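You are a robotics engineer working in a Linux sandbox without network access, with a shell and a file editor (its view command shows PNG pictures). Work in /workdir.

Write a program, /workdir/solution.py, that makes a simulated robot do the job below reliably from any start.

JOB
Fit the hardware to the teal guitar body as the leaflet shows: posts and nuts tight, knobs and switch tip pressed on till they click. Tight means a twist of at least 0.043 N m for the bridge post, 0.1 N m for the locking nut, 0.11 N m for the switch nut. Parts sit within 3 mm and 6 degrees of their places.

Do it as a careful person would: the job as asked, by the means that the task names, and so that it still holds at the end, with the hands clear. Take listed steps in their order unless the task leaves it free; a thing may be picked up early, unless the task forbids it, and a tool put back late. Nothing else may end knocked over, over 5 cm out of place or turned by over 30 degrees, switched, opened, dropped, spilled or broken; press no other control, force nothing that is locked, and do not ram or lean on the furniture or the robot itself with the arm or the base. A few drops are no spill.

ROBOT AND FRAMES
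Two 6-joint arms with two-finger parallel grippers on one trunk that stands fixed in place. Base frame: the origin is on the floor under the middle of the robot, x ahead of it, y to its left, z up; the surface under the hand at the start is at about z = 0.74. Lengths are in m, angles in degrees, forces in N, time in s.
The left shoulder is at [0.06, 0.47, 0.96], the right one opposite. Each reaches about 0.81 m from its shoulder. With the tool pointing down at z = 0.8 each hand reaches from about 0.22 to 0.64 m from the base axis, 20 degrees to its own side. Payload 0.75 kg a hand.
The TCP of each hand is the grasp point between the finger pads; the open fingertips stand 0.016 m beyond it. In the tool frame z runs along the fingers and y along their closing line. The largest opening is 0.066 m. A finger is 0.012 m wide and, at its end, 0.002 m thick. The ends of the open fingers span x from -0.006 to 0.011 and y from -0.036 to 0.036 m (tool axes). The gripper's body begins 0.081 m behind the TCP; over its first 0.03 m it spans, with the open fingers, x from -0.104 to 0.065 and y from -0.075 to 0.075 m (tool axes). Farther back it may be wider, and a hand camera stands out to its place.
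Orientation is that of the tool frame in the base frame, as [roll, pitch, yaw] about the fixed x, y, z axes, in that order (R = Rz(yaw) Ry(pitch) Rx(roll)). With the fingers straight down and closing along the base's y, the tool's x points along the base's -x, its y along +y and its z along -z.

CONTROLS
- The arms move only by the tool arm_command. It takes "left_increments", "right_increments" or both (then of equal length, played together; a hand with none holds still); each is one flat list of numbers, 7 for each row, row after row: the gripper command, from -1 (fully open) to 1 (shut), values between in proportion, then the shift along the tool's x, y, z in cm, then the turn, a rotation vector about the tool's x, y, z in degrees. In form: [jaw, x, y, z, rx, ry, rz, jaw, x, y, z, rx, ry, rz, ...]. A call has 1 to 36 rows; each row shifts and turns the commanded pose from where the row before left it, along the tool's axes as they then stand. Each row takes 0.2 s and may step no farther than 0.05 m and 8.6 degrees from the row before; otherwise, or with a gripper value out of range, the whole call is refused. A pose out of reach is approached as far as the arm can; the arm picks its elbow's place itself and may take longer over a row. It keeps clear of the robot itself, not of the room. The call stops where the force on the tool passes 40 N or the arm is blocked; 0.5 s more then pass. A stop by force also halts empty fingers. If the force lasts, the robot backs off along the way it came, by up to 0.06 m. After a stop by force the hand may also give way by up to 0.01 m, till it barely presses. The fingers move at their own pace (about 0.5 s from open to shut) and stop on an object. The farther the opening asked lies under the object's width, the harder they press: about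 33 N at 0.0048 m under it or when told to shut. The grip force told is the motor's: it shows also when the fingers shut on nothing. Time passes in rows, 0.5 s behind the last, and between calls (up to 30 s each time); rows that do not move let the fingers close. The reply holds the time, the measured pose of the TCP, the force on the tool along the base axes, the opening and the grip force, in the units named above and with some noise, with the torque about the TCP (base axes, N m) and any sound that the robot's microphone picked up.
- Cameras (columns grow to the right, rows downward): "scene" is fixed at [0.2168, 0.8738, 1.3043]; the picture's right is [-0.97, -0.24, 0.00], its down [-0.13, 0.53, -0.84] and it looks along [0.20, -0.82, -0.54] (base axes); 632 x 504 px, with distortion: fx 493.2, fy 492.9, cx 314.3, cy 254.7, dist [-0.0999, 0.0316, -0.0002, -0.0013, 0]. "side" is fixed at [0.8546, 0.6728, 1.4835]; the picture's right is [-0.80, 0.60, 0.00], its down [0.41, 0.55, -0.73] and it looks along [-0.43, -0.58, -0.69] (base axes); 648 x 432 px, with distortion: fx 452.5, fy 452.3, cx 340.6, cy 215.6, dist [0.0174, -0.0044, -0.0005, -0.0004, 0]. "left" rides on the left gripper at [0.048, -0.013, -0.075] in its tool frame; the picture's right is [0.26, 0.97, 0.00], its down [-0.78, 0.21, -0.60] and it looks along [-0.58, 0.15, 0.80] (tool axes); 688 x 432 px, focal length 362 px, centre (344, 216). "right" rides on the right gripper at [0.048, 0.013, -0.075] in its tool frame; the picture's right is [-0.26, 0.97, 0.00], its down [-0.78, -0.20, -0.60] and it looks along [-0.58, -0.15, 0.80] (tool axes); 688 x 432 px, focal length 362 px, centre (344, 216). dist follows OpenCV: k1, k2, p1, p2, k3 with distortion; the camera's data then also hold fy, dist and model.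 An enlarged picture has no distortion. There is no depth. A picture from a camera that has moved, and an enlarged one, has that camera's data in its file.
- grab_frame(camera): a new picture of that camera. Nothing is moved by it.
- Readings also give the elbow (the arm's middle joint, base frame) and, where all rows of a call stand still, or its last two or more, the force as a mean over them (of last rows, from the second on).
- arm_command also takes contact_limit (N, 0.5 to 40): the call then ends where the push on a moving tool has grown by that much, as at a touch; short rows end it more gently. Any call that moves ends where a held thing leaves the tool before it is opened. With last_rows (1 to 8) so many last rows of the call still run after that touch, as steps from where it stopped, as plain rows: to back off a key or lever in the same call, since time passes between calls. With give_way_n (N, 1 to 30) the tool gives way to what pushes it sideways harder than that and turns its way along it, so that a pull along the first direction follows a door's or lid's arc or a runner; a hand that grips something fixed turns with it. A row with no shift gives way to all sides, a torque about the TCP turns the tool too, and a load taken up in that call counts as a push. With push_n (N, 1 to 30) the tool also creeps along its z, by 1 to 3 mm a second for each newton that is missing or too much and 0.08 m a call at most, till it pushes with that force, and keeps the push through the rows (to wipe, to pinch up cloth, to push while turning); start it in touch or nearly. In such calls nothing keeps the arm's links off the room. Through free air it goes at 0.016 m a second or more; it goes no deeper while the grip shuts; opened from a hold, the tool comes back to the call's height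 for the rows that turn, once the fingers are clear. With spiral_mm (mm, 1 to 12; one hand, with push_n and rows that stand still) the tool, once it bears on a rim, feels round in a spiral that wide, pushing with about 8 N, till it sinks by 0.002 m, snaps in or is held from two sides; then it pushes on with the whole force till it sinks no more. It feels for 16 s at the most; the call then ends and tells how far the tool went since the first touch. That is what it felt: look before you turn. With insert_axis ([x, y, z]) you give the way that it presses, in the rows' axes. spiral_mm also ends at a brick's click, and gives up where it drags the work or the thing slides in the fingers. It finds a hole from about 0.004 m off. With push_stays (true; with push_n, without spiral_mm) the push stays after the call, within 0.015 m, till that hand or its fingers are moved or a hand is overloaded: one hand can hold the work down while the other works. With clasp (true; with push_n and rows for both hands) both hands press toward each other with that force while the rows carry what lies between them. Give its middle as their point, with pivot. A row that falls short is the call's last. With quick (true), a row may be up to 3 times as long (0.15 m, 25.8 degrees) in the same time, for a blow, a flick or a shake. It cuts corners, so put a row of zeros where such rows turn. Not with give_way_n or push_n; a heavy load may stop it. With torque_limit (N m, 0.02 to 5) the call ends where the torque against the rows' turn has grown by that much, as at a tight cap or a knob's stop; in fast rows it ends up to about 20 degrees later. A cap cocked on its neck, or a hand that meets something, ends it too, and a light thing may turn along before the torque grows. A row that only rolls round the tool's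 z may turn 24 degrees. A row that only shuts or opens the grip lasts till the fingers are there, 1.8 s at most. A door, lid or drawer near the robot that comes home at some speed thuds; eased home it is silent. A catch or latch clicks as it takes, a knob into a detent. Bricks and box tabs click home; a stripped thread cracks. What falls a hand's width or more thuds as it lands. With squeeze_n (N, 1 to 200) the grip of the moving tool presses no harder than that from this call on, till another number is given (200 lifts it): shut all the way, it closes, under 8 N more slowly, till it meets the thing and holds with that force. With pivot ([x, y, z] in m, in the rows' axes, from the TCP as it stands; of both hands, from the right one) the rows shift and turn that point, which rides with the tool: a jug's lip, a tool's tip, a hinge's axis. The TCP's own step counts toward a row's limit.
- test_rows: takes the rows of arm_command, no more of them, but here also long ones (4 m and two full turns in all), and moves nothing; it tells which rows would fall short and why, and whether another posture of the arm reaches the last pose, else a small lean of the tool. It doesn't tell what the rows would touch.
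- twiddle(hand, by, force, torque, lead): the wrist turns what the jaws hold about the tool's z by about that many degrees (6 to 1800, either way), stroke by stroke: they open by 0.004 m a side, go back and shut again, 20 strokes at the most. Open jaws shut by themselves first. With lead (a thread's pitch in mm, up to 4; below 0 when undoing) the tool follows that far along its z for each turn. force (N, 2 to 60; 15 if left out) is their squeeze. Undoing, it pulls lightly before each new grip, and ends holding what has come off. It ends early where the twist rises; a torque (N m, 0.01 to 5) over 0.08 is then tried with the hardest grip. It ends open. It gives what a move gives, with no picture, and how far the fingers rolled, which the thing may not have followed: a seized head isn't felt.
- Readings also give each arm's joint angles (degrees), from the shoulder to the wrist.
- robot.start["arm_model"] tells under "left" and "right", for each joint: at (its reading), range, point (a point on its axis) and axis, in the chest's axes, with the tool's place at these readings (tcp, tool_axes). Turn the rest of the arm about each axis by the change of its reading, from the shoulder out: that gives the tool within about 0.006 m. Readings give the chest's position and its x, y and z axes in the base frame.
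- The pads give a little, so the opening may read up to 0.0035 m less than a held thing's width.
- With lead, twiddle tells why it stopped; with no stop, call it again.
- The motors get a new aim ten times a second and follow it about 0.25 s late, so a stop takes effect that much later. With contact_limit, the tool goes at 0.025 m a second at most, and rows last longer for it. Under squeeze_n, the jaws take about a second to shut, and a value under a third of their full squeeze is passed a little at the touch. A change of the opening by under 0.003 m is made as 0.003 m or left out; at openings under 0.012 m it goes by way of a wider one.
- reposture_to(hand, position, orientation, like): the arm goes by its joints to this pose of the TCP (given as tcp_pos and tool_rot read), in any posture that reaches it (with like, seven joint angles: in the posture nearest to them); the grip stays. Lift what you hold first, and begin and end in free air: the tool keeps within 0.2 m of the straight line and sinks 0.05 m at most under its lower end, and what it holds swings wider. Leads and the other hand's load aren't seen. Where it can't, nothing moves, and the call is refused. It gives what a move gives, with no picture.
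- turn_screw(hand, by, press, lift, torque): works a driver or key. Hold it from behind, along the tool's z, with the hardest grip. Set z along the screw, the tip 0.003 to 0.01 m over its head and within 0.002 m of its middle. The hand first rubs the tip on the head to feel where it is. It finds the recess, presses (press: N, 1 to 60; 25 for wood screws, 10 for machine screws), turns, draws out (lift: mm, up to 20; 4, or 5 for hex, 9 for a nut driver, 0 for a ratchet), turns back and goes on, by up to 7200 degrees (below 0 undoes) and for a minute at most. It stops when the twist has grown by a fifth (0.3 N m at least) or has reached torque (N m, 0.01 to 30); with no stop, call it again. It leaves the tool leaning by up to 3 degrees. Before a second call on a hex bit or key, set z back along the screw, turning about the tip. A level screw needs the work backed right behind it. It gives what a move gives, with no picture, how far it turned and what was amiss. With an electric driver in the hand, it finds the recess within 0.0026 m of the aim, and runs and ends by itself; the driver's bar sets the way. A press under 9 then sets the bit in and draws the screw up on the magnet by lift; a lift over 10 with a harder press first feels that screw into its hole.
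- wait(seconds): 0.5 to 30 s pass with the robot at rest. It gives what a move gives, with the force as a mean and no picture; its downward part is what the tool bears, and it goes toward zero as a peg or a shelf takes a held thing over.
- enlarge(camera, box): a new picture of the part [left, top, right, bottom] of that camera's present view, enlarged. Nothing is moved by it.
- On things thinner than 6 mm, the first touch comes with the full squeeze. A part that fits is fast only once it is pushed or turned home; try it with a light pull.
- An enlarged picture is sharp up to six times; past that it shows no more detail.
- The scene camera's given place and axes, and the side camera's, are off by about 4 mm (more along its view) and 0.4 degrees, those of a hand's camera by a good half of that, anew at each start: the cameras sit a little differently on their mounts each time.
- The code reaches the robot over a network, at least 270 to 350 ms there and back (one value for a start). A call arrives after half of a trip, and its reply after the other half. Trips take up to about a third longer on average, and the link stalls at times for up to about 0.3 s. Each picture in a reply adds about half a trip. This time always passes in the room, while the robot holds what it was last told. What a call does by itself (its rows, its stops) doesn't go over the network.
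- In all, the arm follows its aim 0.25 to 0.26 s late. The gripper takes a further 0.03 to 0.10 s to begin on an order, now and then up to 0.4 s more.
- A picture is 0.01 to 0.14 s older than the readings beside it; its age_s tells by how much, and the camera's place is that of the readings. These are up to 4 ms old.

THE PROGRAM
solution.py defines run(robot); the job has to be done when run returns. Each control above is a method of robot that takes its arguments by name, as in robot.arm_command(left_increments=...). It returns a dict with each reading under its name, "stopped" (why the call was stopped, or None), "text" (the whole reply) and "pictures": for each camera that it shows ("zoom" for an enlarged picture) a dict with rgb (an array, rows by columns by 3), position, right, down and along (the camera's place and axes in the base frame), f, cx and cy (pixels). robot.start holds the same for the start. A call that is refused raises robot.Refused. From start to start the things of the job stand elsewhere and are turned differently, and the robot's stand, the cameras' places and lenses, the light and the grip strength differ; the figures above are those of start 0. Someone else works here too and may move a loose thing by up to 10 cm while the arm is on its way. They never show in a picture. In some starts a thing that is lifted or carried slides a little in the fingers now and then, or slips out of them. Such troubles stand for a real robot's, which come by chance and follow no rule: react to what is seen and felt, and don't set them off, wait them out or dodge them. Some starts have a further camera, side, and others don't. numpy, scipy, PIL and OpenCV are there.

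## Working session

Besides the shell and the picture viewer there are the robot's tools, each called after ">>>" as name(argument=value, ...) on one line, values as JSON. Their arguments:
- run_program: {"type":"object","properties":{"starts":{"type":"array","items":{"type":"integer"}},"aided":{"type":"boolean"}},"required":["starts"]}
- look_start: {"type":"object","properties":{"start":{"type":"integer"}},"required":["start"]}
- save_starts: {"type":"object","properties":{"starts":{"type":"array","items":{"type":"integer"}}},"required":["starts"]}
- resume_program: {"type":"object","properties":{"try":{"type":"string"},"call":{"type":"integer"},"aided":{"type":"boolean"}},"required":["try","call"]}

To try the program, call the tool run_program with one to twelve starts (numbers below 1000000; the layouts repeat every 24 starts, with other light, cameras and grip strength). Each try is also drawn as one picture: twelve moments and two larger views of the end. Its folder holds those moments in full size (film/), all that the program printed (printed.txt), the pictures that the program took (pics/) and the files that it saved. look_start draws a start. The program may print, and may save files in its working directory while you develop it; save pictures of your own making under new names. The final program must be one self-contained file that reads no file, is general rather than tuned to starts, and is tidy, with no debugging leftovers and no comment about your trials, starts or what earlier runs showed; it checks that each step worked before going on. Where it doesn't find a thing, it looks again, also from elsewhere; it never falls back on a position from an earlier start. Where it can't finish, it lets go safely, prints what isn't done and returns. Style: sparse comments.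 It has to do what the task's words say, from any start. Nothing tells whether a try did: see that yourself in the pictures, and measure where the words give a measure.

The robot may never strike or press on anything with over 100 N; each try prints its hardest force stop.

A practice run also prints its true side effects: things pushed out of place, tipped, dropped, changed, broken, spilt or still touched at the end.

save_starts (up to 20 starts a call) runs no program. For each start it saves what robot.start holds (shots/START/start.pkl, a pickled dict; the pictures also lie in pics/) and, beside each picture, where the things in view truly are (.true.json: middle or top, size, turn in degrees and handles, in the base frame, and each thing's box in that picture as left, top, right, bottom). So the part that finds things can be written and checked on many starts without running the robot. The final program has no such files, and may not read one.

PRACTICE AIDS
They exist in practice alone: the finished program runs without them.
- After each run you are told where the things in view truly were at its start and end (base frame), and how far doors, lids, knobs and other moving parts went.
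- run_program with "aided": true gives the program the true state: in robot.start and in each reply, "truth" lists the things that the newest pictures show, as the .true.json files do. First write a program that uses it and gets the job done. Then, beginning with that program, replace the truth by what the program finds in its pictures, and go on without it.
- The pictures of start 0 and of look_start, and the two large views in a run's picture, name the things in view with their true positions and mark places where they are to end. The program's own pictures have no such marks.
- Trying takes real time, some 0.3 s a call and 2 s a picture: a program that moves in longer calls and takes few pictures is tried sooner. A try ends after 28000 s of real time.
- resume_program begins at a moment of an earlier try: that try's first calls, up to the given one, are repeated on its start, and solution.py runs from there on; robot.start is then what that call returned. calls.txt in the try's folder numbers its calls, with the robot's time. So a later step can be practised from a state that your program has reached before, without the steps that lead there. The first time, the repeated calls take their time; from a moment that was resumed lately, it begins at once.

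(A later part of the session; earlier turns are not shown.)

```bash
cd /workdir && wc -l src/p*.py && cat src/p8_plan.py
```

```text
   420 src/p1_core.py
   271 src/p2_vision.py
   100 src/p3_models.py
   161 src/p4_calibrate.py
   220 src/p5_world.py
   136 src/p6_motion.py
   347 src/p7_find.py
   266 src/p8_plan.py
   432 src/p9_skills.py
   162 src/pA_job.py
  2515 total


# ---------------------------------------------------------------- parts and holds

SPIN = 15
PITCH = MM
LEANS = np.arange(-180, 180, 7.5)


def pad_margin(X):
    """How far points in the tool's frame lie inside the outline of the finger pads."""
    depth = PAD[2] - X[..., 2]
    return np.minimum(depth, np.minimum(X[..., 0] + 1.8 * MM + 0.355 * depth, 8.3 * MM + 0.19 * depth - X[..., 0]))


class Holds:
    """Poses of the hand on a part, each with the width between the fingers and a cost; slack eases the limits on their use."""

    def __init__(self, *groups, slack=3):
        hands, widths, costs = zip(*groups)
        self.hands = Pose(np.vstack([h.p for h in hands]), np.vstack([h.R for h in hands]))
        self.widths, self.costs = np.hstack(widths), np.hstack(costs)
        self.slack = np.broadcast_to(slack, self.costs.shape)

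    def group(self):
        return self.hands, self.widths, self.costs


def holds_on(rim, band, yaws=(0,), along=(0,), skews=(0,), rolls=(0,), depths=(-2, -0.5, 0.8, 2, 3.2, 4.6, 6.5), floor=-99, extra=0.):
    """Groups of holds on a wall, given by its rim and a band of heights in mm; a number for the rim is a round part's diameter."""
    low, high = np.array(band) * MM
    if np.ndim(rim):
        (rim, tangents), leans, acrosses, breadth = resample(rim * MM, 2 * MM), LEANS[abs(LEANS) < 50], (3.3,), 9
        normals = np.cross(tangents, UP)
    else:
        normals, leans, acrosses, breadth = np.array([(0, 1., 0), (0, -1, 0)]), LEANS, (0.5, 3.3, 6), 1
        rim = normals * rim / 2 * MM
    wall, normals = np.vstack([level(rim, z) for z in np.linspace(low, high, 7)]), np.tile(normals, (7, 1))
    lean, roll, across, depth = np.array(list(itertools.product(leans, rolls, acrosses, depths)), float).T
    for yaw, skew, x in itertools.product(yaws, skews, along):
        R = hand_axes(yaw + skew, lean, roll)
        hands = Pose(heading(yaw) * x * MM + UP * (low + high) / 2 - apply(R, np.c_[across * MM, 0 * lean, PAD[2] - depth * MM]), R)
        X, facing = (wall - hands.p[:, None]) @ R, R[:, :, 1] @ normals.T
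        inside = [np.where(side * facing > 0.5, pad_margin(X), -1) for side in (1, -1)]
        right, left = (np.where(i > 0, side * X[..., 1], -1).max(1) for i, side in zip(inside, (1, -1)))
        hands, width = hands + R[:, :, 1] * (right - left)[:, None] / 2, right + left
        margin = np.minimum(inside[0].max(1), inside[1].max(1))
        cover = np.clip(np.array(inside) / MM, 0, 1).sum((0, 2)) / (14 * breadth) * min((high - low) / (6 * MM), 1.5)
        cost = np.clip(1 - margin / (4 * MM), 0, 1) + 0.4 * np.clip(1 - cover, 0, 1) + abs(across - 3.3) / 25 + depth / 100
        cost += abs(x) / 60 + abs(skew) / 25 + abs(roll) / 12 + extra
        tips = (hands @ PAD)[:, 2] - abs(R[:, 2, 0]) * 5 * MM - abs(R[:, 2, 1]) * (width / 2 + 3 * MM)
        good = (margin > 1.4 * MM) & (width < WIDE - 5.5 * MM) & (tips > floor * MM)
        yield hands[good], width[good], cost[good]


class Kind:
    """A kind of part, held across its width by a band of its height, both in mm."""

    def __init__(self, name, shape, width, band, squeeze=30, rests=(0,), turns=2, reversible=False, along=(0,), others=(), waist=None,
                 chrome=False):
        self.name, self.shape, self.width, self.squeeze, self.rests, self.turns = name, shape, width * MM, squeeze, rests, turns
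        self.round = isinstance(shape, Turned)
        self.spins = Pose(R=about(2, -rad(np.arange(0, 360, SPIN if self.round else 360 / turns))))
        self.middle, self.over = UP * shape.height / 2, Pose(UP * (2 * waist * MM if waist else shape.height), about(int(self.round), np.pi))
        self.sides = [Pose()] + [self.over] * reversible
        self.wall, self.others = (width if self.round else shape.curves[0], band, (0, 180) if turns == 1 else (0,), along), others
        self.holds = Holds(*holds_on(*self.wall))
        self.chance = (0.41 if chrome else 0.48) if self.round else 0.34
        self.sure = 0.14 * len(shape.edges(np.array([0.04, 0.1, 0.16]), MM)[0])

    def awkward_holds(self):
        """Holds for a flat part that lies crosswise at the edge of reach, on its side or on its back."""
        depths = np.arange(-4, 9, 1.)
        groups = list(holds_on(*self.wall, np.arange(-48, 49, 8), (-18, -12, -6, 0, 6, 12, 18), depths, -13))
        groups += [group for other in self.others for group in holds_on(depths=depths, **other)]
        for R in about(0, rad([90, 180, 270])):
            low, high = (bound(self.shape.corners @ R.T, 0) / MM for bound in (np.min, np.max))
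            rim = oblong(*(low + high) / 2, *(high - low)[:2], 0.5)
            for hands, widths, costs in holds_on(rim, (max(high[2] - 9, low[2]), high[2]), along=(-12, 0, 12), depths=(1.8, 3.2, 4.6)):
                groups.append((Pose(R=R.T) @ hands, widths, costs))
        return Holds(*groups)


POSTS = Kind('bridge post', POST, 15.8, (8, 12), rests=(56, 90, 125), waist=10, chrome=True)
SPACERS = Kind('spacer', SPACER, 14, (0, 8), 25, (0, 90), reversible=True)
NUTS = Kind('locking nut', NUT, 15.8, (0, 8.8), 40, (0, 90, 180), chrome=True)
KNOBS = Kind('knob', KNOB, 24.8, (0, 10.4), rests=(0, 90, 180))
TIPS = Kind('switch tip', TIP, 9.4, (0, 13), rests=(0, 90, 180))
WASHERS = Kind('switch washer', WASHER, 34, (0, 1.8), 12, reversible=True)
SWITCH_NUTS = Kind('switch nut', SWITCH_NUT, 19, (0, 6), 40, (0, 90), reversible=True, chrome=True)
TAILPIECES = Kind('tailpiece', TAILPIECE, 18, (0, 11), along=(-24, -12, 0, 12, 24),
                  others=[dict(rim=oblong(0, 0, 0, 58, 15, 2), band=(11, 15), yaws=(90,), skews=(-8, 0, 8), floor=11.2, extra=4)])
BRIDGES = Kind('bridge', BRIDGE, 13.7, (0, 9), along=(-20, -10, 0, 10, 20))
PICKUPS = Kind('pickup', PICKUP, 38, (14, 25), along=(-12, 0, 12))
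RINGS = Kind('pickup ring', RING, 46, (0, 8), along=(-24, -12, 0, 12, 24),
             others=[dict(rim=oblong(39.9, 0, 0, 9.2, 46, 0.5), band=(0, 8), yaws=(90, 270), along=(-3,), skews=(-9, 0, 9))])
GUARDS = Kind('finger guard', GUARD, 43, (0, 3), 20, turns=1, along=(-24, -12, 0, 12, 24))


class Part:
    """pose is where it lies, if known; grip is its pose in the tool's frame, and pinch its point between the pads."""

    def __init__(self, kind, pose=None):
        self.kind, self.pose, self.last, self.stopover = kind, pose, None, None
        self.grip, self.pinch, self.width, self.askew, self.across = None, None, kind.width, False, True
        self.fitted, self.just_seen, self.moved, self.patience = False, False, 0, 0
        self.turned, self.twists, self.worked = None, 0, False

    def middle(self, pose=None):
        return (pose or self.pose) @ self.kind.middle

    def lose(self):
        self.last, self.pose, self.turned = self.pose, None, None

    def hold(self):
        return Holds((self.grip.inv[None], self.width, 9), slack=6)


class Place:
    """Where a part goes, with marks of (shape, pose) to aim by.

    Above that, in mm, it meets its guide at entry, is free of it at clear, and has to be pressed or screwed from start."""

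    def __init__(self, pose, entry=0., marks=(), finish=None, start=0., twist=0., clear=0., cost=0.):
        self.pose, self.marks, self.finish, self.twist, self.cost = pose, marks, finish, twist, cost
        self.entry, self.start, self.clear = entry * MM, start * MM, max(entry, clear) * MM


def squared(kind, pose):
    """The same pose of a round part, spun so that its y axis is level."""
    if not kind.round:
        return pose
    return Pose(pose.p, about(2, rad(bearing(pose.axis))) @ about(1, rad(angle_between(pose.axis, UP))))


def stances(kind, pose):
    """All poses in which a part looks the same, in the order of a clockwise turn."""
    found = [squared(kind, pose @ side) @ kind.spins for side in kind.sides]
    return Pose(np.vstack([f[:].p for f in found]), np.vstack([f.R for f in found]))


def finger_gap(obstacles, heights, tools, opening, points=FINGERTIP):
    aside = tools.R[..., 1] * np.reshape(opening, (-1, 1)) / 2
    return np.minimum(*[obstacles.gap(heights, tools + side * aside, points * MM * (1, side, 1)) for side in (-1, 1)])


def rate(arm, obstacles, kind, pose, holds, drop=0.3 * MM):
    """For each stance of a part and each hold, a cost that is endless where it can't be done, and the joint angles.

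    The fingertips may keep the hand up by drop."""
    tools = stances(kind, pose)[:, None] @ holds.hands
    q, lean, slant = arm.solve(tools), angle_between(tools.axis, -UP), deg(np.arcsin(np.clip(abs(tools.R[..., 2, 1]), 0, 1)))
    room, cost, slack, drop = arm.room(q), np.full(lean.shape, np.inf), holds.slack, np.broadcast_to(drop, holds.costs.shape)
    excess = np.max([3 - room, 32 - deg(q[..., 2]), lean - 54, slant - 32, deg(abs(q[..., 3])) - 100], 0)
    able = (excess < slack) & (room > -1)
    for i in np.array_split(np.argwhere(able), 1 + able.sum() // 500) if able.any() else ():
        i = tuple(i.T)
        tips = np.minimum(*[finger_gap(obstacles, obstacles.close, tools[i], holds.widths[i[1]] + more) for more in (0, 5 * MM)])
        free = tips > -drop[i[1]]
        if not free.any():
            continue
        i, tips = tuple(k[free] for k in i), tips[free]
        opening = holds.widths[i[1]] + 5 * MM
        hand = np.minimum(obstacles.gap(obstacles.wide, tools[i], HAND), finger_gap(obstacles, obstacles.wide, tools[i], opening, FINGER[8:]))
        hand += slack[i[1]] / 2 * MM - np.minimum(tips, 0)
        snug = finger_gap(obstacles, obstacles.near, tools[i], opening + 2 * MM) < 0.5 * MM
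        cost[i] = np.where(hand > 3 * MM, 0.4 * snug + np.clip(1 - tips / (2 * MM), 0, 2) ** 2 + 0.5 * np.clip(1 - hand / 0.012, 0, 1), np.inf)
    strain = np.clip(1.25 - room / 12, 0, 1) + 2.5 * np.clip(1 - (deg(q[..., 2]) - 32) / 25, 0, 1) ** 2 + np.clip(1 - deg(q[..., 4]) / 35, 0, 1)
    return cost + 0.4 * np.maximum(excess, 0) + 0.5 * strain + 0.4 * (lean / 50) ** 2 + slant / 60 + 0.03 * q[..., 5] ** 2, q


def arcs(cost, q):
    """How many degrees a held round part can be turned clockwise from each stance."""
    cost, q = cost.reshape(-1, 360 // SPIN, cost.shape[-1]), q.reshape(-1, 360 // SPIN, *q.shape[1:])
    link = np.isfinite(cost + np.roll(cost, -1, 1)) & (abs(q - np.roll(q, -1, 1)).max(-1) < rad(35))
    return SPIN * np.cumprod([np.roll(link, -k, 1) for k in range(20)], 0).sum(0).reshape(-1, cost.shape[-1])


def rate_place(arm, obstacles, kind, place, holds):
    """Like rate, with the cost of what has to be done at the place."""
    pose = place.pose + UP * (place.start if place.finish == 'screw' else 0.6 * MM)
    drop = (2 if place.entry and not place.finish else 0.35) + (holds.slack > 3) * (1.2 if place.entry else 8)
    cost, q = rate(arm, obstacles, kind, pose, holds, drop * MM)
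    lean = angle_between((stances(kind, place.pose)[:, None] @ holds.hands).axis, -UP)
    if place.finish == 'screw':
        arc = arcs(cost, q)
        cost = np.where(arc >= 75, 0.3 * cost + 100 / np.maximum(arc, 1), np.inf)
    return cost + (lean / (33 if place.finish else 60)) ** 2 * (place.entry > 0) + place.cost


def free_spots(world, obstacles, shape, pose, spare):
    """Points of the bench and the body with flat room for a shape in this attitude."""
    chart = Chart(0, 4 * MM)
    outline = np.round(footprint(shape, Pose(R=pose.R) + pose.p * (1, 1, 0))[:, ::-1] / chart.cell).astype(np.int32) + 25
    room = cv2.dilate(cv2.fillConvexPoly(np.zeros((51, 51), np.uint8), outline, 1), disc(spare / chart.cell))
    high, low = cv2.dilate(obstacles.near[::4, ::4], room), cv2.erode(world.floor[::4, ::4], room)
    cells = np.argwhere((high - low < MM) & (low > world.table - MM))
    return np.c_[chart.point(cells)[:, :2], low[tuple(cells.T)]]


def stagings(world, obstacles, part, X, tilts, rng):
    """Places where a part can be set down to be taken anew: within easy reach near X, and between the arms."""
    kind, places = part.kind, []
    for tilt in tilts:
        ways = [(yaw, 0.024) for yaw in range(0, 360, 45)] if tilt else [(0, spare) for spare in (0.016, 0.01, 0.004)]
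        for yaw, spare in ways if kind.round else [(yaw, 0.008) for yaw in np.arange(0, 360 / kind.turns, 22.5)]:
            pose = lying(kind.shape, tilt, yaw) if kind.round else Pose(R=about(2, rad(yaw)))
            spots = free_spots(world, obstacles, kind.shape, pose, spare)
            far = np.array([norm((spots - arm.shoulder)[:, :2], axis=1) for arm in world.bot.arms])
            luck = 0.03 * norm(spots[:, :2] - rng.uniform((0.3, -0.3), (0.6, 0.3)), axis=1) / 0.1
            for badness in (abs(far.min(0) - 0.43) + 0.5 * norm(spots - X, axis=1), far.max(0)) if len(spots) else ():
                places.append(Place(pose + spots[(badness + luck).argmin()], cost=0.3 * bool(tilt) + 0.001 / spare))
    return places


def cheapest_way(world, part, here, seat, holds, first, rng):
    """For each arm and hold, at the cost first, the cheapest next place and the cost of all the way from there to the seat."""
    kind, obstacles = part.kind, world.obstacles(part)
    sockets = [Place(pose + UP * 2 * MM, 8, [(SOCKET, pose)]) for pose in (world.mat @ Pose(np.array(at) * MM) for at in SOCKETS)
               if kind is POSTS and all(p is part or p.pose is None or norm((p.middle() - pose.p)[:2]) > 0.02 for p in world.parts)]
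    places, puts = [], []
    for hops, tilts in enumerate((None, [t for t in kind.rests if t < 60], [t for t in kind.rests if t == 90])):
        more = stagings(world, obstacles, part, here.p, tilts, rng) + sockets * (hops == 1) if hops else [seat]
        places += more
        puts += [[rate_place(arm, obstacles, kind, place, holds).min(0) for arm in world.bot.arms] for place in more]
        values = np.r_[0, np.full(len(places) - 1, np.inf)]
        for _ in range(3):
            onward = (np.array(puts) + values[:, None, None]).min(0)
            values[1:] = 1 + 0.3 * part.moved ** 2 + (np.array(puts)[1:] + holds.costs + onward).min((1, 2), initial=np.inf)
        totals = np.array(puts) + values[:, None, None] + first
        if totals.min() < 2.2 + 2.3 * hops:
            break
    return np.array(places)[totals.argmin(0)], totals.min(0)


def plan_take(world, part, seat, rng, daring):
    """The best way to take a part up: an arm, the part's stance, the hand's pose on it and the width there.

    An awkward hold serves only to lay the part down better; daring varies the choice."""
    kind, obstacles, arms = part.kind, world.obstacles(part), world.bot.arms
    for awkward in (False,) if kind.round else (False, True):
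        holds = kind.awkward_holds() if awkward else kind.holds
        whim = np.sum((stances(kind, part.pose)[:, None] @ holds.hands).R * unit(rng.normal(size=9)).reshape(3, 3), (2, 3))
        takes = np.array([rate(arm, obstacles, kind, part.pose, holds, MM)[0] + daring * whim for arm in arms])[:, :len(kind.spins.R)]
        totals = takes.min(1) + holds.costs + 0.3 * daring * rng.random(len(holds.costs))
        places = np.full(totals.shape, seat)
        if not awkward and np.isfinite(totals).any():
            places, totals = cheapest_way(world, part, part.pose, seat, holds, totals, rng)
        if np.isfinite(totals).any():
            a, g = np.unravel_index(totals.argmin(), totals.shape)
            part.stopover, part.patience = None if places[a, g] is seat else places[a, g], 0 if awkward else 3
            return arms[a], stances(kind, part.pose)[takes[a, :, g].argmin()], holds.hands[g], holds.widths[g]


def plan_place(world, arm, seat, rng):
    """Where the held part is to go next, if this hold is still to be used."""
    part, usual = arm.held, arm.held.kind.holds
    if part.patience <= 0:
        return None
    if np.isfinite(rate_place(arm, world.obstacles(), part.kind, part.stopover or seat, part.hold())).any():
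        return part.stopover or seat
    holds = Holds(part.hold().group(), usual.group(), slack=np.r_[part.hold().slack, usual.slack])
    first = np.where(np.outer([other is arm for other in world.bot.arms], np.arange(len(holds.costs)) == 0), 0, np.inf)
    places, totals = cheapest_way(world, part, arm.tool() @ part.grip, seat, holds, first, rng)
    if np.isfinite(totals).any():
        return places.flat[totals.argmin()]
```

```bash
cd /workdir && cat src/p7_find.py
```

```text
# ---------------------------------------------------------------- finding the parts

CLEAR = 0.56


def unexplained(world, chart, on_body):
    """Cells of the bench, or of the body, where nothing is known to lie."""
    outline = world.body @ (BODY_OUTLINE * MM)
    free = chart.inside(outline, -4 * MM) if on_body else ~chart.inside(outline, 0.004)
    for part in world.parts:
        if part.pose is not None:
            free &= ~chart.inside(footprint(part.kind.shape, part.pose), 4 * MM)
    free[:chart.index((world.front - 0.015, 0))[0]] = False
    return free


def find_flat(world, kind, pictures, z):
    """Matches and poses of a flat part that lies at height z, up to the first clear one."""
    shape = kind.shape
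    chart = Chart(z + shape.curves[0][0][2] * MM, 2 * MM, (0.2, -0.8), (0.88, 0.6)).gather(pictures)
    chart.tensor *= unexplained(world, chart, z > world.table + 0.03)[..., None]
    found, ways = [], level_freedom(0.004, 0.0004, 3)
    for pose in chart.seek(Drawn(shape.curves[0]), z, 12, kind.turns):
        views = best_views(pictures, pose.p, 5)
        fits = [fit(views, shape, pose + pose.R[:, 0] * k * MM, ways, (2, 1.4, 1, 0.7, 0.5), 1.5 * MM) for k in (0, -4, 4)]
        pose = max(fits, key=lambda f: f[1])[0]
        matches = [match * min(shown / 0.7, 1) for _, match, shown in fit_each(views, shape, pose, (1, 0.7, 0.5), 1.5 * MM)]
        found.append((sum(sorted(matches)[-2:]) / 2, pose))
        if found[-1][0] > CLEAR:
            break
    return found


def specks(world, pictures, on_body):
    """Places where something small may lie, the clearest first."""
    chart = Chart(world.body.p[2] + 6 * MM if on_body else world.mat.p[2] + 2 * MM, 1.5 * MM).gather(pictures)
    a, b, c = cv2.split(cv2.GaussianBlur(chart.tensor, (0, 0), 3.3))
    tall = cv2.dilate(cv2.morphologyEx(np.uint8(world.hull > world.table + 0.03), cv2.MORPH_OPEN, disc(5)), disc(3))
    free = unexplained(world, chart, on_body)
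    if not on_body:
        free &= (cv2.resize(tall, chart.shape[::-1]) == 0) & ~chart.inside(world.body @ (BODY_OUTLINE * MM), 0.018)
    known = [pose @ (np.array(at) * MM) for pose, things in ((world.mat, MAT_SOLIDS), (world.body, FIXTURES)) for _, at in things]
    found = [chart.point(at) for at in peaks((a + c) / 2 - np.hypot((a - c) / 2, b), 6, 0.1) if free[at]]
    found = [X for X in found if min(norm((X - there)[:2]) for there in known) > 5 * MM and norm((X - world.bot.nearer(X).shoulder)[:2]) < 0.8]
    return [np.r_[X[:2], world.support(X) + 6 * MM] for X in found]


def lying(shape, tilt, yaw):
    """The pose of a turned shape with its middle over the origin and its lowest point on the origin's level."""
    R = about(2, rad(yaw)) @ about(1, rad(tilt))
    middle = R @ UP * shape.height / 2
    return Pose((-middle[0], -middle[1], -(shape.corners @ R[2]).min()), R)


def any_way(shift, angle):
    return freedom(*[('shift', way, shift) for way in np.eye(3)], *[('turn', way, angle) for way in np.eye(3)])


def yaws_at(tilt, step):
    return np.linspace(0, 360, 1 + int(360 / step * np.sin(rad(tilt))), endpoint=False)


def attitudes(kind, grain):
    """All the ways in which a part may be turned, a few grains apart at its edges."""
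    step = deg(2.2 * grain / kind.shape.radius)
    if kind.round:
        step, most = min(1.5 * step, 22.5), 180 / len(kind.sides)
        angles = [(yaw, tilt, 0) for tilt in np.linspace(0, most, 1 + round(most / step)) for yaw in yaws_at(tilt, step)]
    else:
        angles = itertools.product(np.arange(0, 360 / kind.turns, step), np.arange(-4, 5, 2) * step, (0, -25, 25, -60, 60, -90, 90, 180))
    return Rotation.from_euler('ZYX', list(angles), degrees=True).as_matrix()


def edge_volume(world, pictures, chart):
    """Levels over a chart, and for eight directions how much of an edge the pictures agree on there that nothing known explains."""
    cells, heights = world.chart.index(chart.point(np.dstack(np.indices(chart.shape)))), world.with_parts(world.known)
    high, low = cv2.dilate(heights, disc(1 + chart.cell / MM))[cells], cv2.erode(heights, disc(3))[cells]
    plain = (high - low < 1.2 * MM) & (high < world.floor[cells] + MM)
    clear = (world.floor[cells] > world.table - 0.01) & (world.ground[cells] < high + 0.045)
    levels, layers = np.arange(low.min(), high.max() + 0.025, 1.5 * chart.cell), []
    for chart.z in levels:
        a, b, c = cv2.split(chart.gather(pictures).tensor)
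        across = np.array([a * x * x + 2 * b * x * y + c * y * y for x, y, _ in heading(np.arange(8) * 22.5).tolist()])
        edges = np.maximum(3 * across - 2 * (a + c), 0)
        edges = (edges - cv2.blur(edges.mean(0), (9, 9))) * (plain | (chart.z > high + chart.cell)) * clear
        layers.append(np.int16(100 * edges - 5 - 30 * (chart.z < low - 2 * chart.cell)))
    return levels, np.stack(layers, 1)


def rummage(world, kind, pictures, X, reach):
    """Likely poses of a part within reach of X, however it may lie, from wide pictures; the best first."""
    shape, cell = kind.shape, max(kind.shape.radius / 20, MM)
    chart = Chart(0, cell, X[:2] - reach - shape.radius, X[:2] + reach + shape.radius)
    levels, volume = edge_volume(world, pictures, chart)
    pad, turns, found = int(norm(shape.corners - kind.middle, axis=1).max() / cell) + 2, attitudes(kind, cell), []
    best, which = np.zeros((2, *volume.shape[1:]), np.int16)
    volume = np.pad(volume, [(0, 0)] + [(pad, pad)] * 3, constant_values=-10)
    windows = np.lib.stride_tricks.sliding_window_view(volume, best.shape, (1, 2, 3))
    for i, R in enumerate(turns):
        points, tangents = shape.edges(R[2] * 0.25, 3 * cell)
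        points, tangents, total = (points - kind.middle) @ R.T, tangents @ R.T, np.zeros_like(best)
        taps = np.c_[np.round(-bearing(tangents) / 22.5) % 8, np.round(points / cell / (1, 1, 1.5))[:, [2, 0, 1]] + pad]
        taps = taps[abs(tangents[:, 2]) < 0.8].astype(int)
        taps = taps[np.unique(taps[:, [0, 2, 3]] // (2, 1, 1), axis=0, return_index=True)[1]]
        for tap in taps:
            total += windows[tuple(tap)]
        total = np.int16(total * np.float32(len(taps) ** -0.7))
        which[total > best] = i
        np.maximum(best, total, out=best)
    for x, y in peaks(np.float32(best.max(0)), max(8 * MM, shape.radius / 2) / cell)[:16]:
        z = best[:, x, y].argmax()
        R, middle = turns[which[z, x, y]], np.r_[chart.point((x, y))[:2], levels[z]]
        if best_views(pictures, middle, 5):
            found.append(appraise(kind, best_views(pictures, middle, 5), Pose(middle - R @ kind.middle, R)))
    return [pose for _, pose in sorted(found, key=lambda f: -f[0])]


def guesses(shape, poses, pictures, X, reach, heights):
    """The poses, each at the place within reach of X and at one of the heights where it explains most edges; the best first."""
    grain, views, found = max(0.6 * MM, shape.radius / 42), [], []
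    steps = np.arange(-reach, reach, grain)
    grid = np.stack(np.meshgrid(X[0] + steps, X[1] + steps, heights), -1).reshape(-1, 3)
    for picture in pictures:
        small = picture.shrunk(grain / picture.grain(X))
        shifts = np.round(small.project(grid) - small.project(X)).astype(int)
        r = min(abs(shifts).max(), 48)
        views.append((small, r, tuple(np.clip(shifts + r, 0, 2 * r).T[::-1])))
    for pose in poses:
        total = 0
        for small, r, cells in views:
            _, uv, n = outline_in(small, shape, pose + X, 2.5 * grain)
            total = total + scores(small, uv, n, r)[cells] - 0.25 * len(uv)
        found.append((total.max(), pose + grid[total.argmax()]))
    return [pose for _, pose in sorted(found, key=lambda f: -f[0])]


def appraise(kind, pictures, pose):
    """Fits a pose to close-ups; gives its merit, which is about the length of edges in mm that it explains beyond chance, and itself."""
    slacks, step = ((0.9, 0.6, 0.4, 0.3), MM) if kind.round else ((2, 1.4, 1, 0.7, 0.5, 0.35), 1.5 * MM)
    pose = fit(pictures, kind.shape, pose, any_way(2 * MM, 10), slacks, step, pose @ kind.middle)[0]
    merits = [(match - kind.chance) * p.sees(outline_in(p, kind.shape, pose, MM)[0]).sum() - 1.5 * (norm(seen.p - pose.p) / MM) ** 2
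              for p, (seen, match, _) in zip(pictures, fit_each(pictures, kind.shape, pose, slacks[-4:], step))]
    return np.mean(merits) - 25 * (len(merits) < 2), pose


def best_of(kind, pictures, poses):
    found = [appraise(kind, pictures, pose) for pose in poses]
    found.append(appraise(kind, pictures, max(found, key=lambda f: f[0])[1] @ kind.over))
    return sorted(found, key=lambda f: -f[0])


def identify(world, kind, pictures, X):
    """Merits and poses of a small part that rests on the bench near X."""
    low = min(world.support(X + 0.022 * heading(a)) for a in range(0, 360, 30))
    high = max(world.support(X + 0.016 * heading(a)) for a in range(0, 360, 30))
    uneven = 0 < high - low < 0.015
    levels = np.linspace(low, high, 6) if uneven else np.unique([low, world.support(X), high])
    poses = [lying(kind.shape, tilt, yaw) for tilt in {*kind.rests, *range(0, 181 * uneven, 15)} for yaw in yaws_at(tilt, 16)]
    return best_of(kind, pictures, guesses(kind.shape, poses, pictures, X, 0.015, levels)[:3])


def scrutinise(kind, pictures, pose):
    """Merits and poses of a part that lies near a pose, however it may be turned."""
    X, turns = pose @ kind.middle, attitudes(kind, 0.8 * MM) if kind.round else None
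    if not kind.round:
        angles = itertools.product(np.add.outer(range(0, 360, 180 * kind.turns), (-4, 0, 4)).ravel(), (-7, 0, 7), range(0, 360, 18))
        turns = pose.R @ Rotation.from_euler('ZYX', list(angles), degrees=True).as_matrix()
    poses = [Pose(-R @ kind.middle, R) for R in turns]
    return best_of(kind, pictures, [pose] + guesses(kind.shape, poses, pictures, X, 0.014, X[2] + np.arange(-9, 10, 1.5) * MM)[:5])


def missing(world, kind=None):
    held = [arm.held for arm in world.bot.arms]
    return [p for p in world.parts if p.pose is None and p not in held and kind in (None, p.kind)]


def missing_small(world):
    return list(dict.fromkeys(part.kind for part in missing(world) if part.kind.round))


def taken(world, X, margin):
    loose = [part for part in world.parts if part.pose is not None and part.kind.round and not part.fitted]
    return any(norm(part.middle() - X) < part.kind.shape.radius + margin for part in loose)


def assign(world, found):
    """Gives the missing parts the best of these (merit, pose, kind) that make sense."""
    clutter, chart = cv2.dilate(world.hull, disc(2)) > world.table + 0.05, Chart(0, 4 * MM)
    for part in world.parts:
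        if part.pose is not None and not part.kind.round:
            clutter |= chart.inside(footprint(part.kind.shape, part.pose), 4 * MM)
    for merit, pose, kind in sorted(found, key=lambda f: -f[0]):
        middle = pose @ kind.middle
        mirage = sum(norm(middle - X) < 4 * MM for X in world.vain_grasps) > 2
        mirage |= merit < 1.2 * kind.sure and clutter[chart.index(middle)] and middle[2] < world.body.p[2] - 0.015
        if missing(world, kind) and not mirage and not (kind.round and taken(world, middle, 0.)) and world.admits(kind.shape, pose):
            part = min(missing(world, kind), key=lambda part: 1 if part.last is None else norm(part.middle(part.last) - middle))
            part.pose = pose + UP * max(world.table - (pose @ kind.shape.corners)[:, 2].min(), 0)
            world.clear_away(kind.shape, pose)
    world.build(world.body, world.mat)


def examine(world, spots):
    """Takes a close look at these places; assigns the small parts that show clearly there, and gives the fainter finds."""
    views = [(X, pictures) for X, pictures in zip(spots, close_ups(world, spots, 0.027)) if pictures]
    world.examined += spots
    found = [(*f, kind) for X, pictures in views for kind in missing_small(world) for f in identify(world, kind, pictures, X)]
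    assign(world, [f for f in found if f[0] > 5])
    found += [(merit - 5, pose, kind) for X, pictures in views if not taken(world, X, 8 * MM) for kind in missing_small(world)
              for merit, pose in scrutinise(kind, pictures, Pose(X - kind.middle))]
    assign(world, [f for f in found if f[0] > 5])
    return [f for f in found if f[0] > -4]


def hunt_flat(world, part, pictures):
    found, faint = [], []
    for z in np.array([14 * MM] * (part.kind is GUARDS) + [0, BODY_DEPTH]) + world.table:
        if all(match < CLEAR for match, _ in found):
            found += find_flat(world, part.kind, pictures, z)
    for match, pose in sorted(found, key=lambda f: -f[0])[:3]:
        if match > CLEAR and part.last is None:
            part.pose = pose
            world.clear_away(part.kind.shape, pose)
        elif match > 0.38:
            faint += inspect(world, part.kind, pose)
        if part.pose is not None:
            break
    assign(world, faint)
    if part.kind is GUARDS and part.last is None and part.pose is not None and abs(part.pose.p[2] - world.table - 14 * MM) < 4 * MM:
        world.stand = part.pose
        world.build(world.body, world.mat)


def hunt(world, pictures, near=None):
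    """Seeks all missing parts in wide pictures: first near a point or round the mat, and where it has not yet looked closely."""
    def small():
        return sum(part.kind.round for part in missing(world))

    def lateness(entry):
        rank, X = entry
        likely = abs((world.mat.inv @ X)[1] - 0.03) < 0.22 and X[2] < world.table + 0.03 if near is None else norm(X - near) < 0.12
        return (rank + 3) * (1 if likely else 4) + 25 * sum(norm(X - old) < 6 * MM for old in world.examined)

    for part in missing(world):
        if not part.kind.round and part.pose is None:
            hunt_flat(world, part, pictures)
    spots, faint = [entry for on_body in (False, True) if small() for entry in enumerate(specks(world, pictures, on_body))], []
    spots = [X for _, X in sorted(spots, key=lateness) if near is None or norm(X - near) < 0.2]
    for _ in range(5):
        spots, batch = [X for X in spots if not taken(world, X, 8 * MM)], []
        for X in spots:
            if len(batch) < small() + 2 and all(norm(X - other) > 0.02 for other in batch):
                batch.append(X)
        if not batch or not small():
            break
        faint += examine(world, batch)
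        spots = [X for X in spots if min(norm(X - other) for other in batch) > 0.008]
    assign(world, faint)


def inspect(world, kind, pose):
    """Looks from three sides for a part near a pose; assigns it if it shows clearly, and gives the fainter finds."""
    pictures = close_ups(world, [pose @ kind.middle], kind.shape.radius + 0.016)[0]
    found = scrutinise(kind, pictures, pose) if pictures else ()
    found = [(merit, pose, kind) for merit, pose in found if merit > (0.25 if kind.round else 0.45) * kind.sure]
    assign(world, [f for f in found if f[0] > kind.sure])
    return found


def search(world, part):
    """Finds a lost part: where it was last seen, round there, then all over the bench."""
    bot, kind, faint, part.just_seen = world.bot, part.kind, [], True
    if part.last is not None:
        X = part.middle(part.last)
        if world.admits(kind.shape, part.last):
            faint += inspect(world, kind, part.last)
        X[2] = world.support(X) + 6 * MM
        if part.pose is None:
            arm, around = bot.nearer(X), [X + 0.08 * heading(a) for a in range(0, 360, 60)] + [X]
            pictures = [arm.look() for _ in visit(arm, around, 0.02, 5, (0.22, 0.3), world.obstacles(), stops=9)]
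            for pose in rummage(world, kind, pictures, X, 0.115)[:3]:
                faint += inspect(world, kind, pose)
                if part.pose is not None:
                    return
            assign(world, faint)
            hunt(world, pictures, X)
    if part.pose is None:
        for arm in bot.arms:
            travel(arm, PARK, world.obstacles())
        hunt(world, sweep(bot.left) + sweep(bot.right))
    if part.pose is None:
        world.vain_grasps.clear()
        raise Trouble('the %s is nowhere to be seen' % kind.name)


def follow_body(world, arm):
    """Finds the body anew, as it may have been pushed; what lies on it goes along."""
    old = world.body
    targets = old @ (np.array(STUDS + POTS[::3] + GUARD_PINS + SWITCHES) * MM)
    pictures = [arm.look() for _ in visit(arm, targets, 0.04, 2, (0.22, 0.3), world.obstacles(), stops=4)]
    new = Chart(old.p[2], 4 * MM, old.p[:2] - 0.38, old.p[:2] + 0.38).gather(pictures).seek(BODY, old.p[2], 1)[0]
    new, match, _ = fit(pictures, BODY, new, level_freedom(0.005, 0, 2), (4, 3, 2, 1.4, 1, 0.7, 0.5), 1.5 * MM)
    world.body_checked = True
    if match > 0.3 and norm(new @ old.inv @ targets - targets, axis=1).max() > 3 * MM:
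        for part in world.parts:
            if part.pose is not None and world.support(part.middle()) > world.table + 0.03:
                part.pose = new @ old.inv @ part.pose
        world.build(new, world.mat)


def take_bearings(world, prior):
    """Calibrates both arms finely on close-ups of the fixtures."""
    marks = [(0, shape, at) for shape, at in FIXTURES] + [(1, shape, at) for shape, at in MAT_MARKS]
    poses, pictures, sightings = (world.body, world.mat), [], []
    targets = [poses[thing] @ (np.array(at) * MM + UP * 5 * MM) for thing, _, at in marks]
    halves = [0.045 if shape is CAVITY else 0.024 for _, shape, _ in marks]
    for arm in world.bot.arms:
        for chosen in visit(arm, targets, halves, 3, (0.12, 0.19), world.obstacles(), 3, 10):
            for k in chosen:
                (thing, shape, at), picture = marks[k], arm.look(targets[k], halves[k])
                seen = sighting(picture, shape, at, poses[thing])
                if seen:
                    picture.rgb, picture.levels = None, {}
                    pictures.append(picture)
                    sightings.append((thing, *seen))
    require(len(sightings) > 20, 'the fixtures of the body do not show')
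    poses, miss = calibrate_finely(world.bot.arms, pictures, sightings, poses, prior)
    require(miss < MM, 'the cameras do not agree')
    world.build(*poses)


def survey(bot):
    for arm in bot.arms:
        arm.reset()
        arm.move([PARK])
    pictures = sweep(bot.left) + sweep(bot.right)
    prior, top = calibrate_roughly(bot.arms, pictures), BENCH + BODY_DEPTH
    things = [(shape, Chart(z, cell).gather(pictures).seek(shape, z, 1)[0]) for shape, z, cell in ((BODY, top, 4 * MM), (MAT, BENCH + MAT_DEPTH, 3 * MM))]
    world = World(bot, *calibrate_on(bot.arms, pictures, things, top, prior, (5, 4, 3, 2, 1.5, 1, 0.7, 0.5)), pictures)
    take_bearings(world, prior)
    counts = {GUARDS: 1, RINGS: 2, PICKUPS: 2, TAILPIECES: 1, BRIDGES: 1, POSTS: 2, SPACERS: 2, NUTS: 2, KNOBS: 4, TIPS: 1}
    world.parts = [Part(kind) for kind, count in counts.items() for _ in range(count)]
    world.parts += [Part(kind, world.mat @ Pose(np.array(at) * MM)) for kind, (_, at) in zip((WASHERS, SWITCH_NUTS), MAT_MARKS[2:])]
    hunt(world, [picture.arm.place_picture(picture) for picture in pictures])
    return world
```

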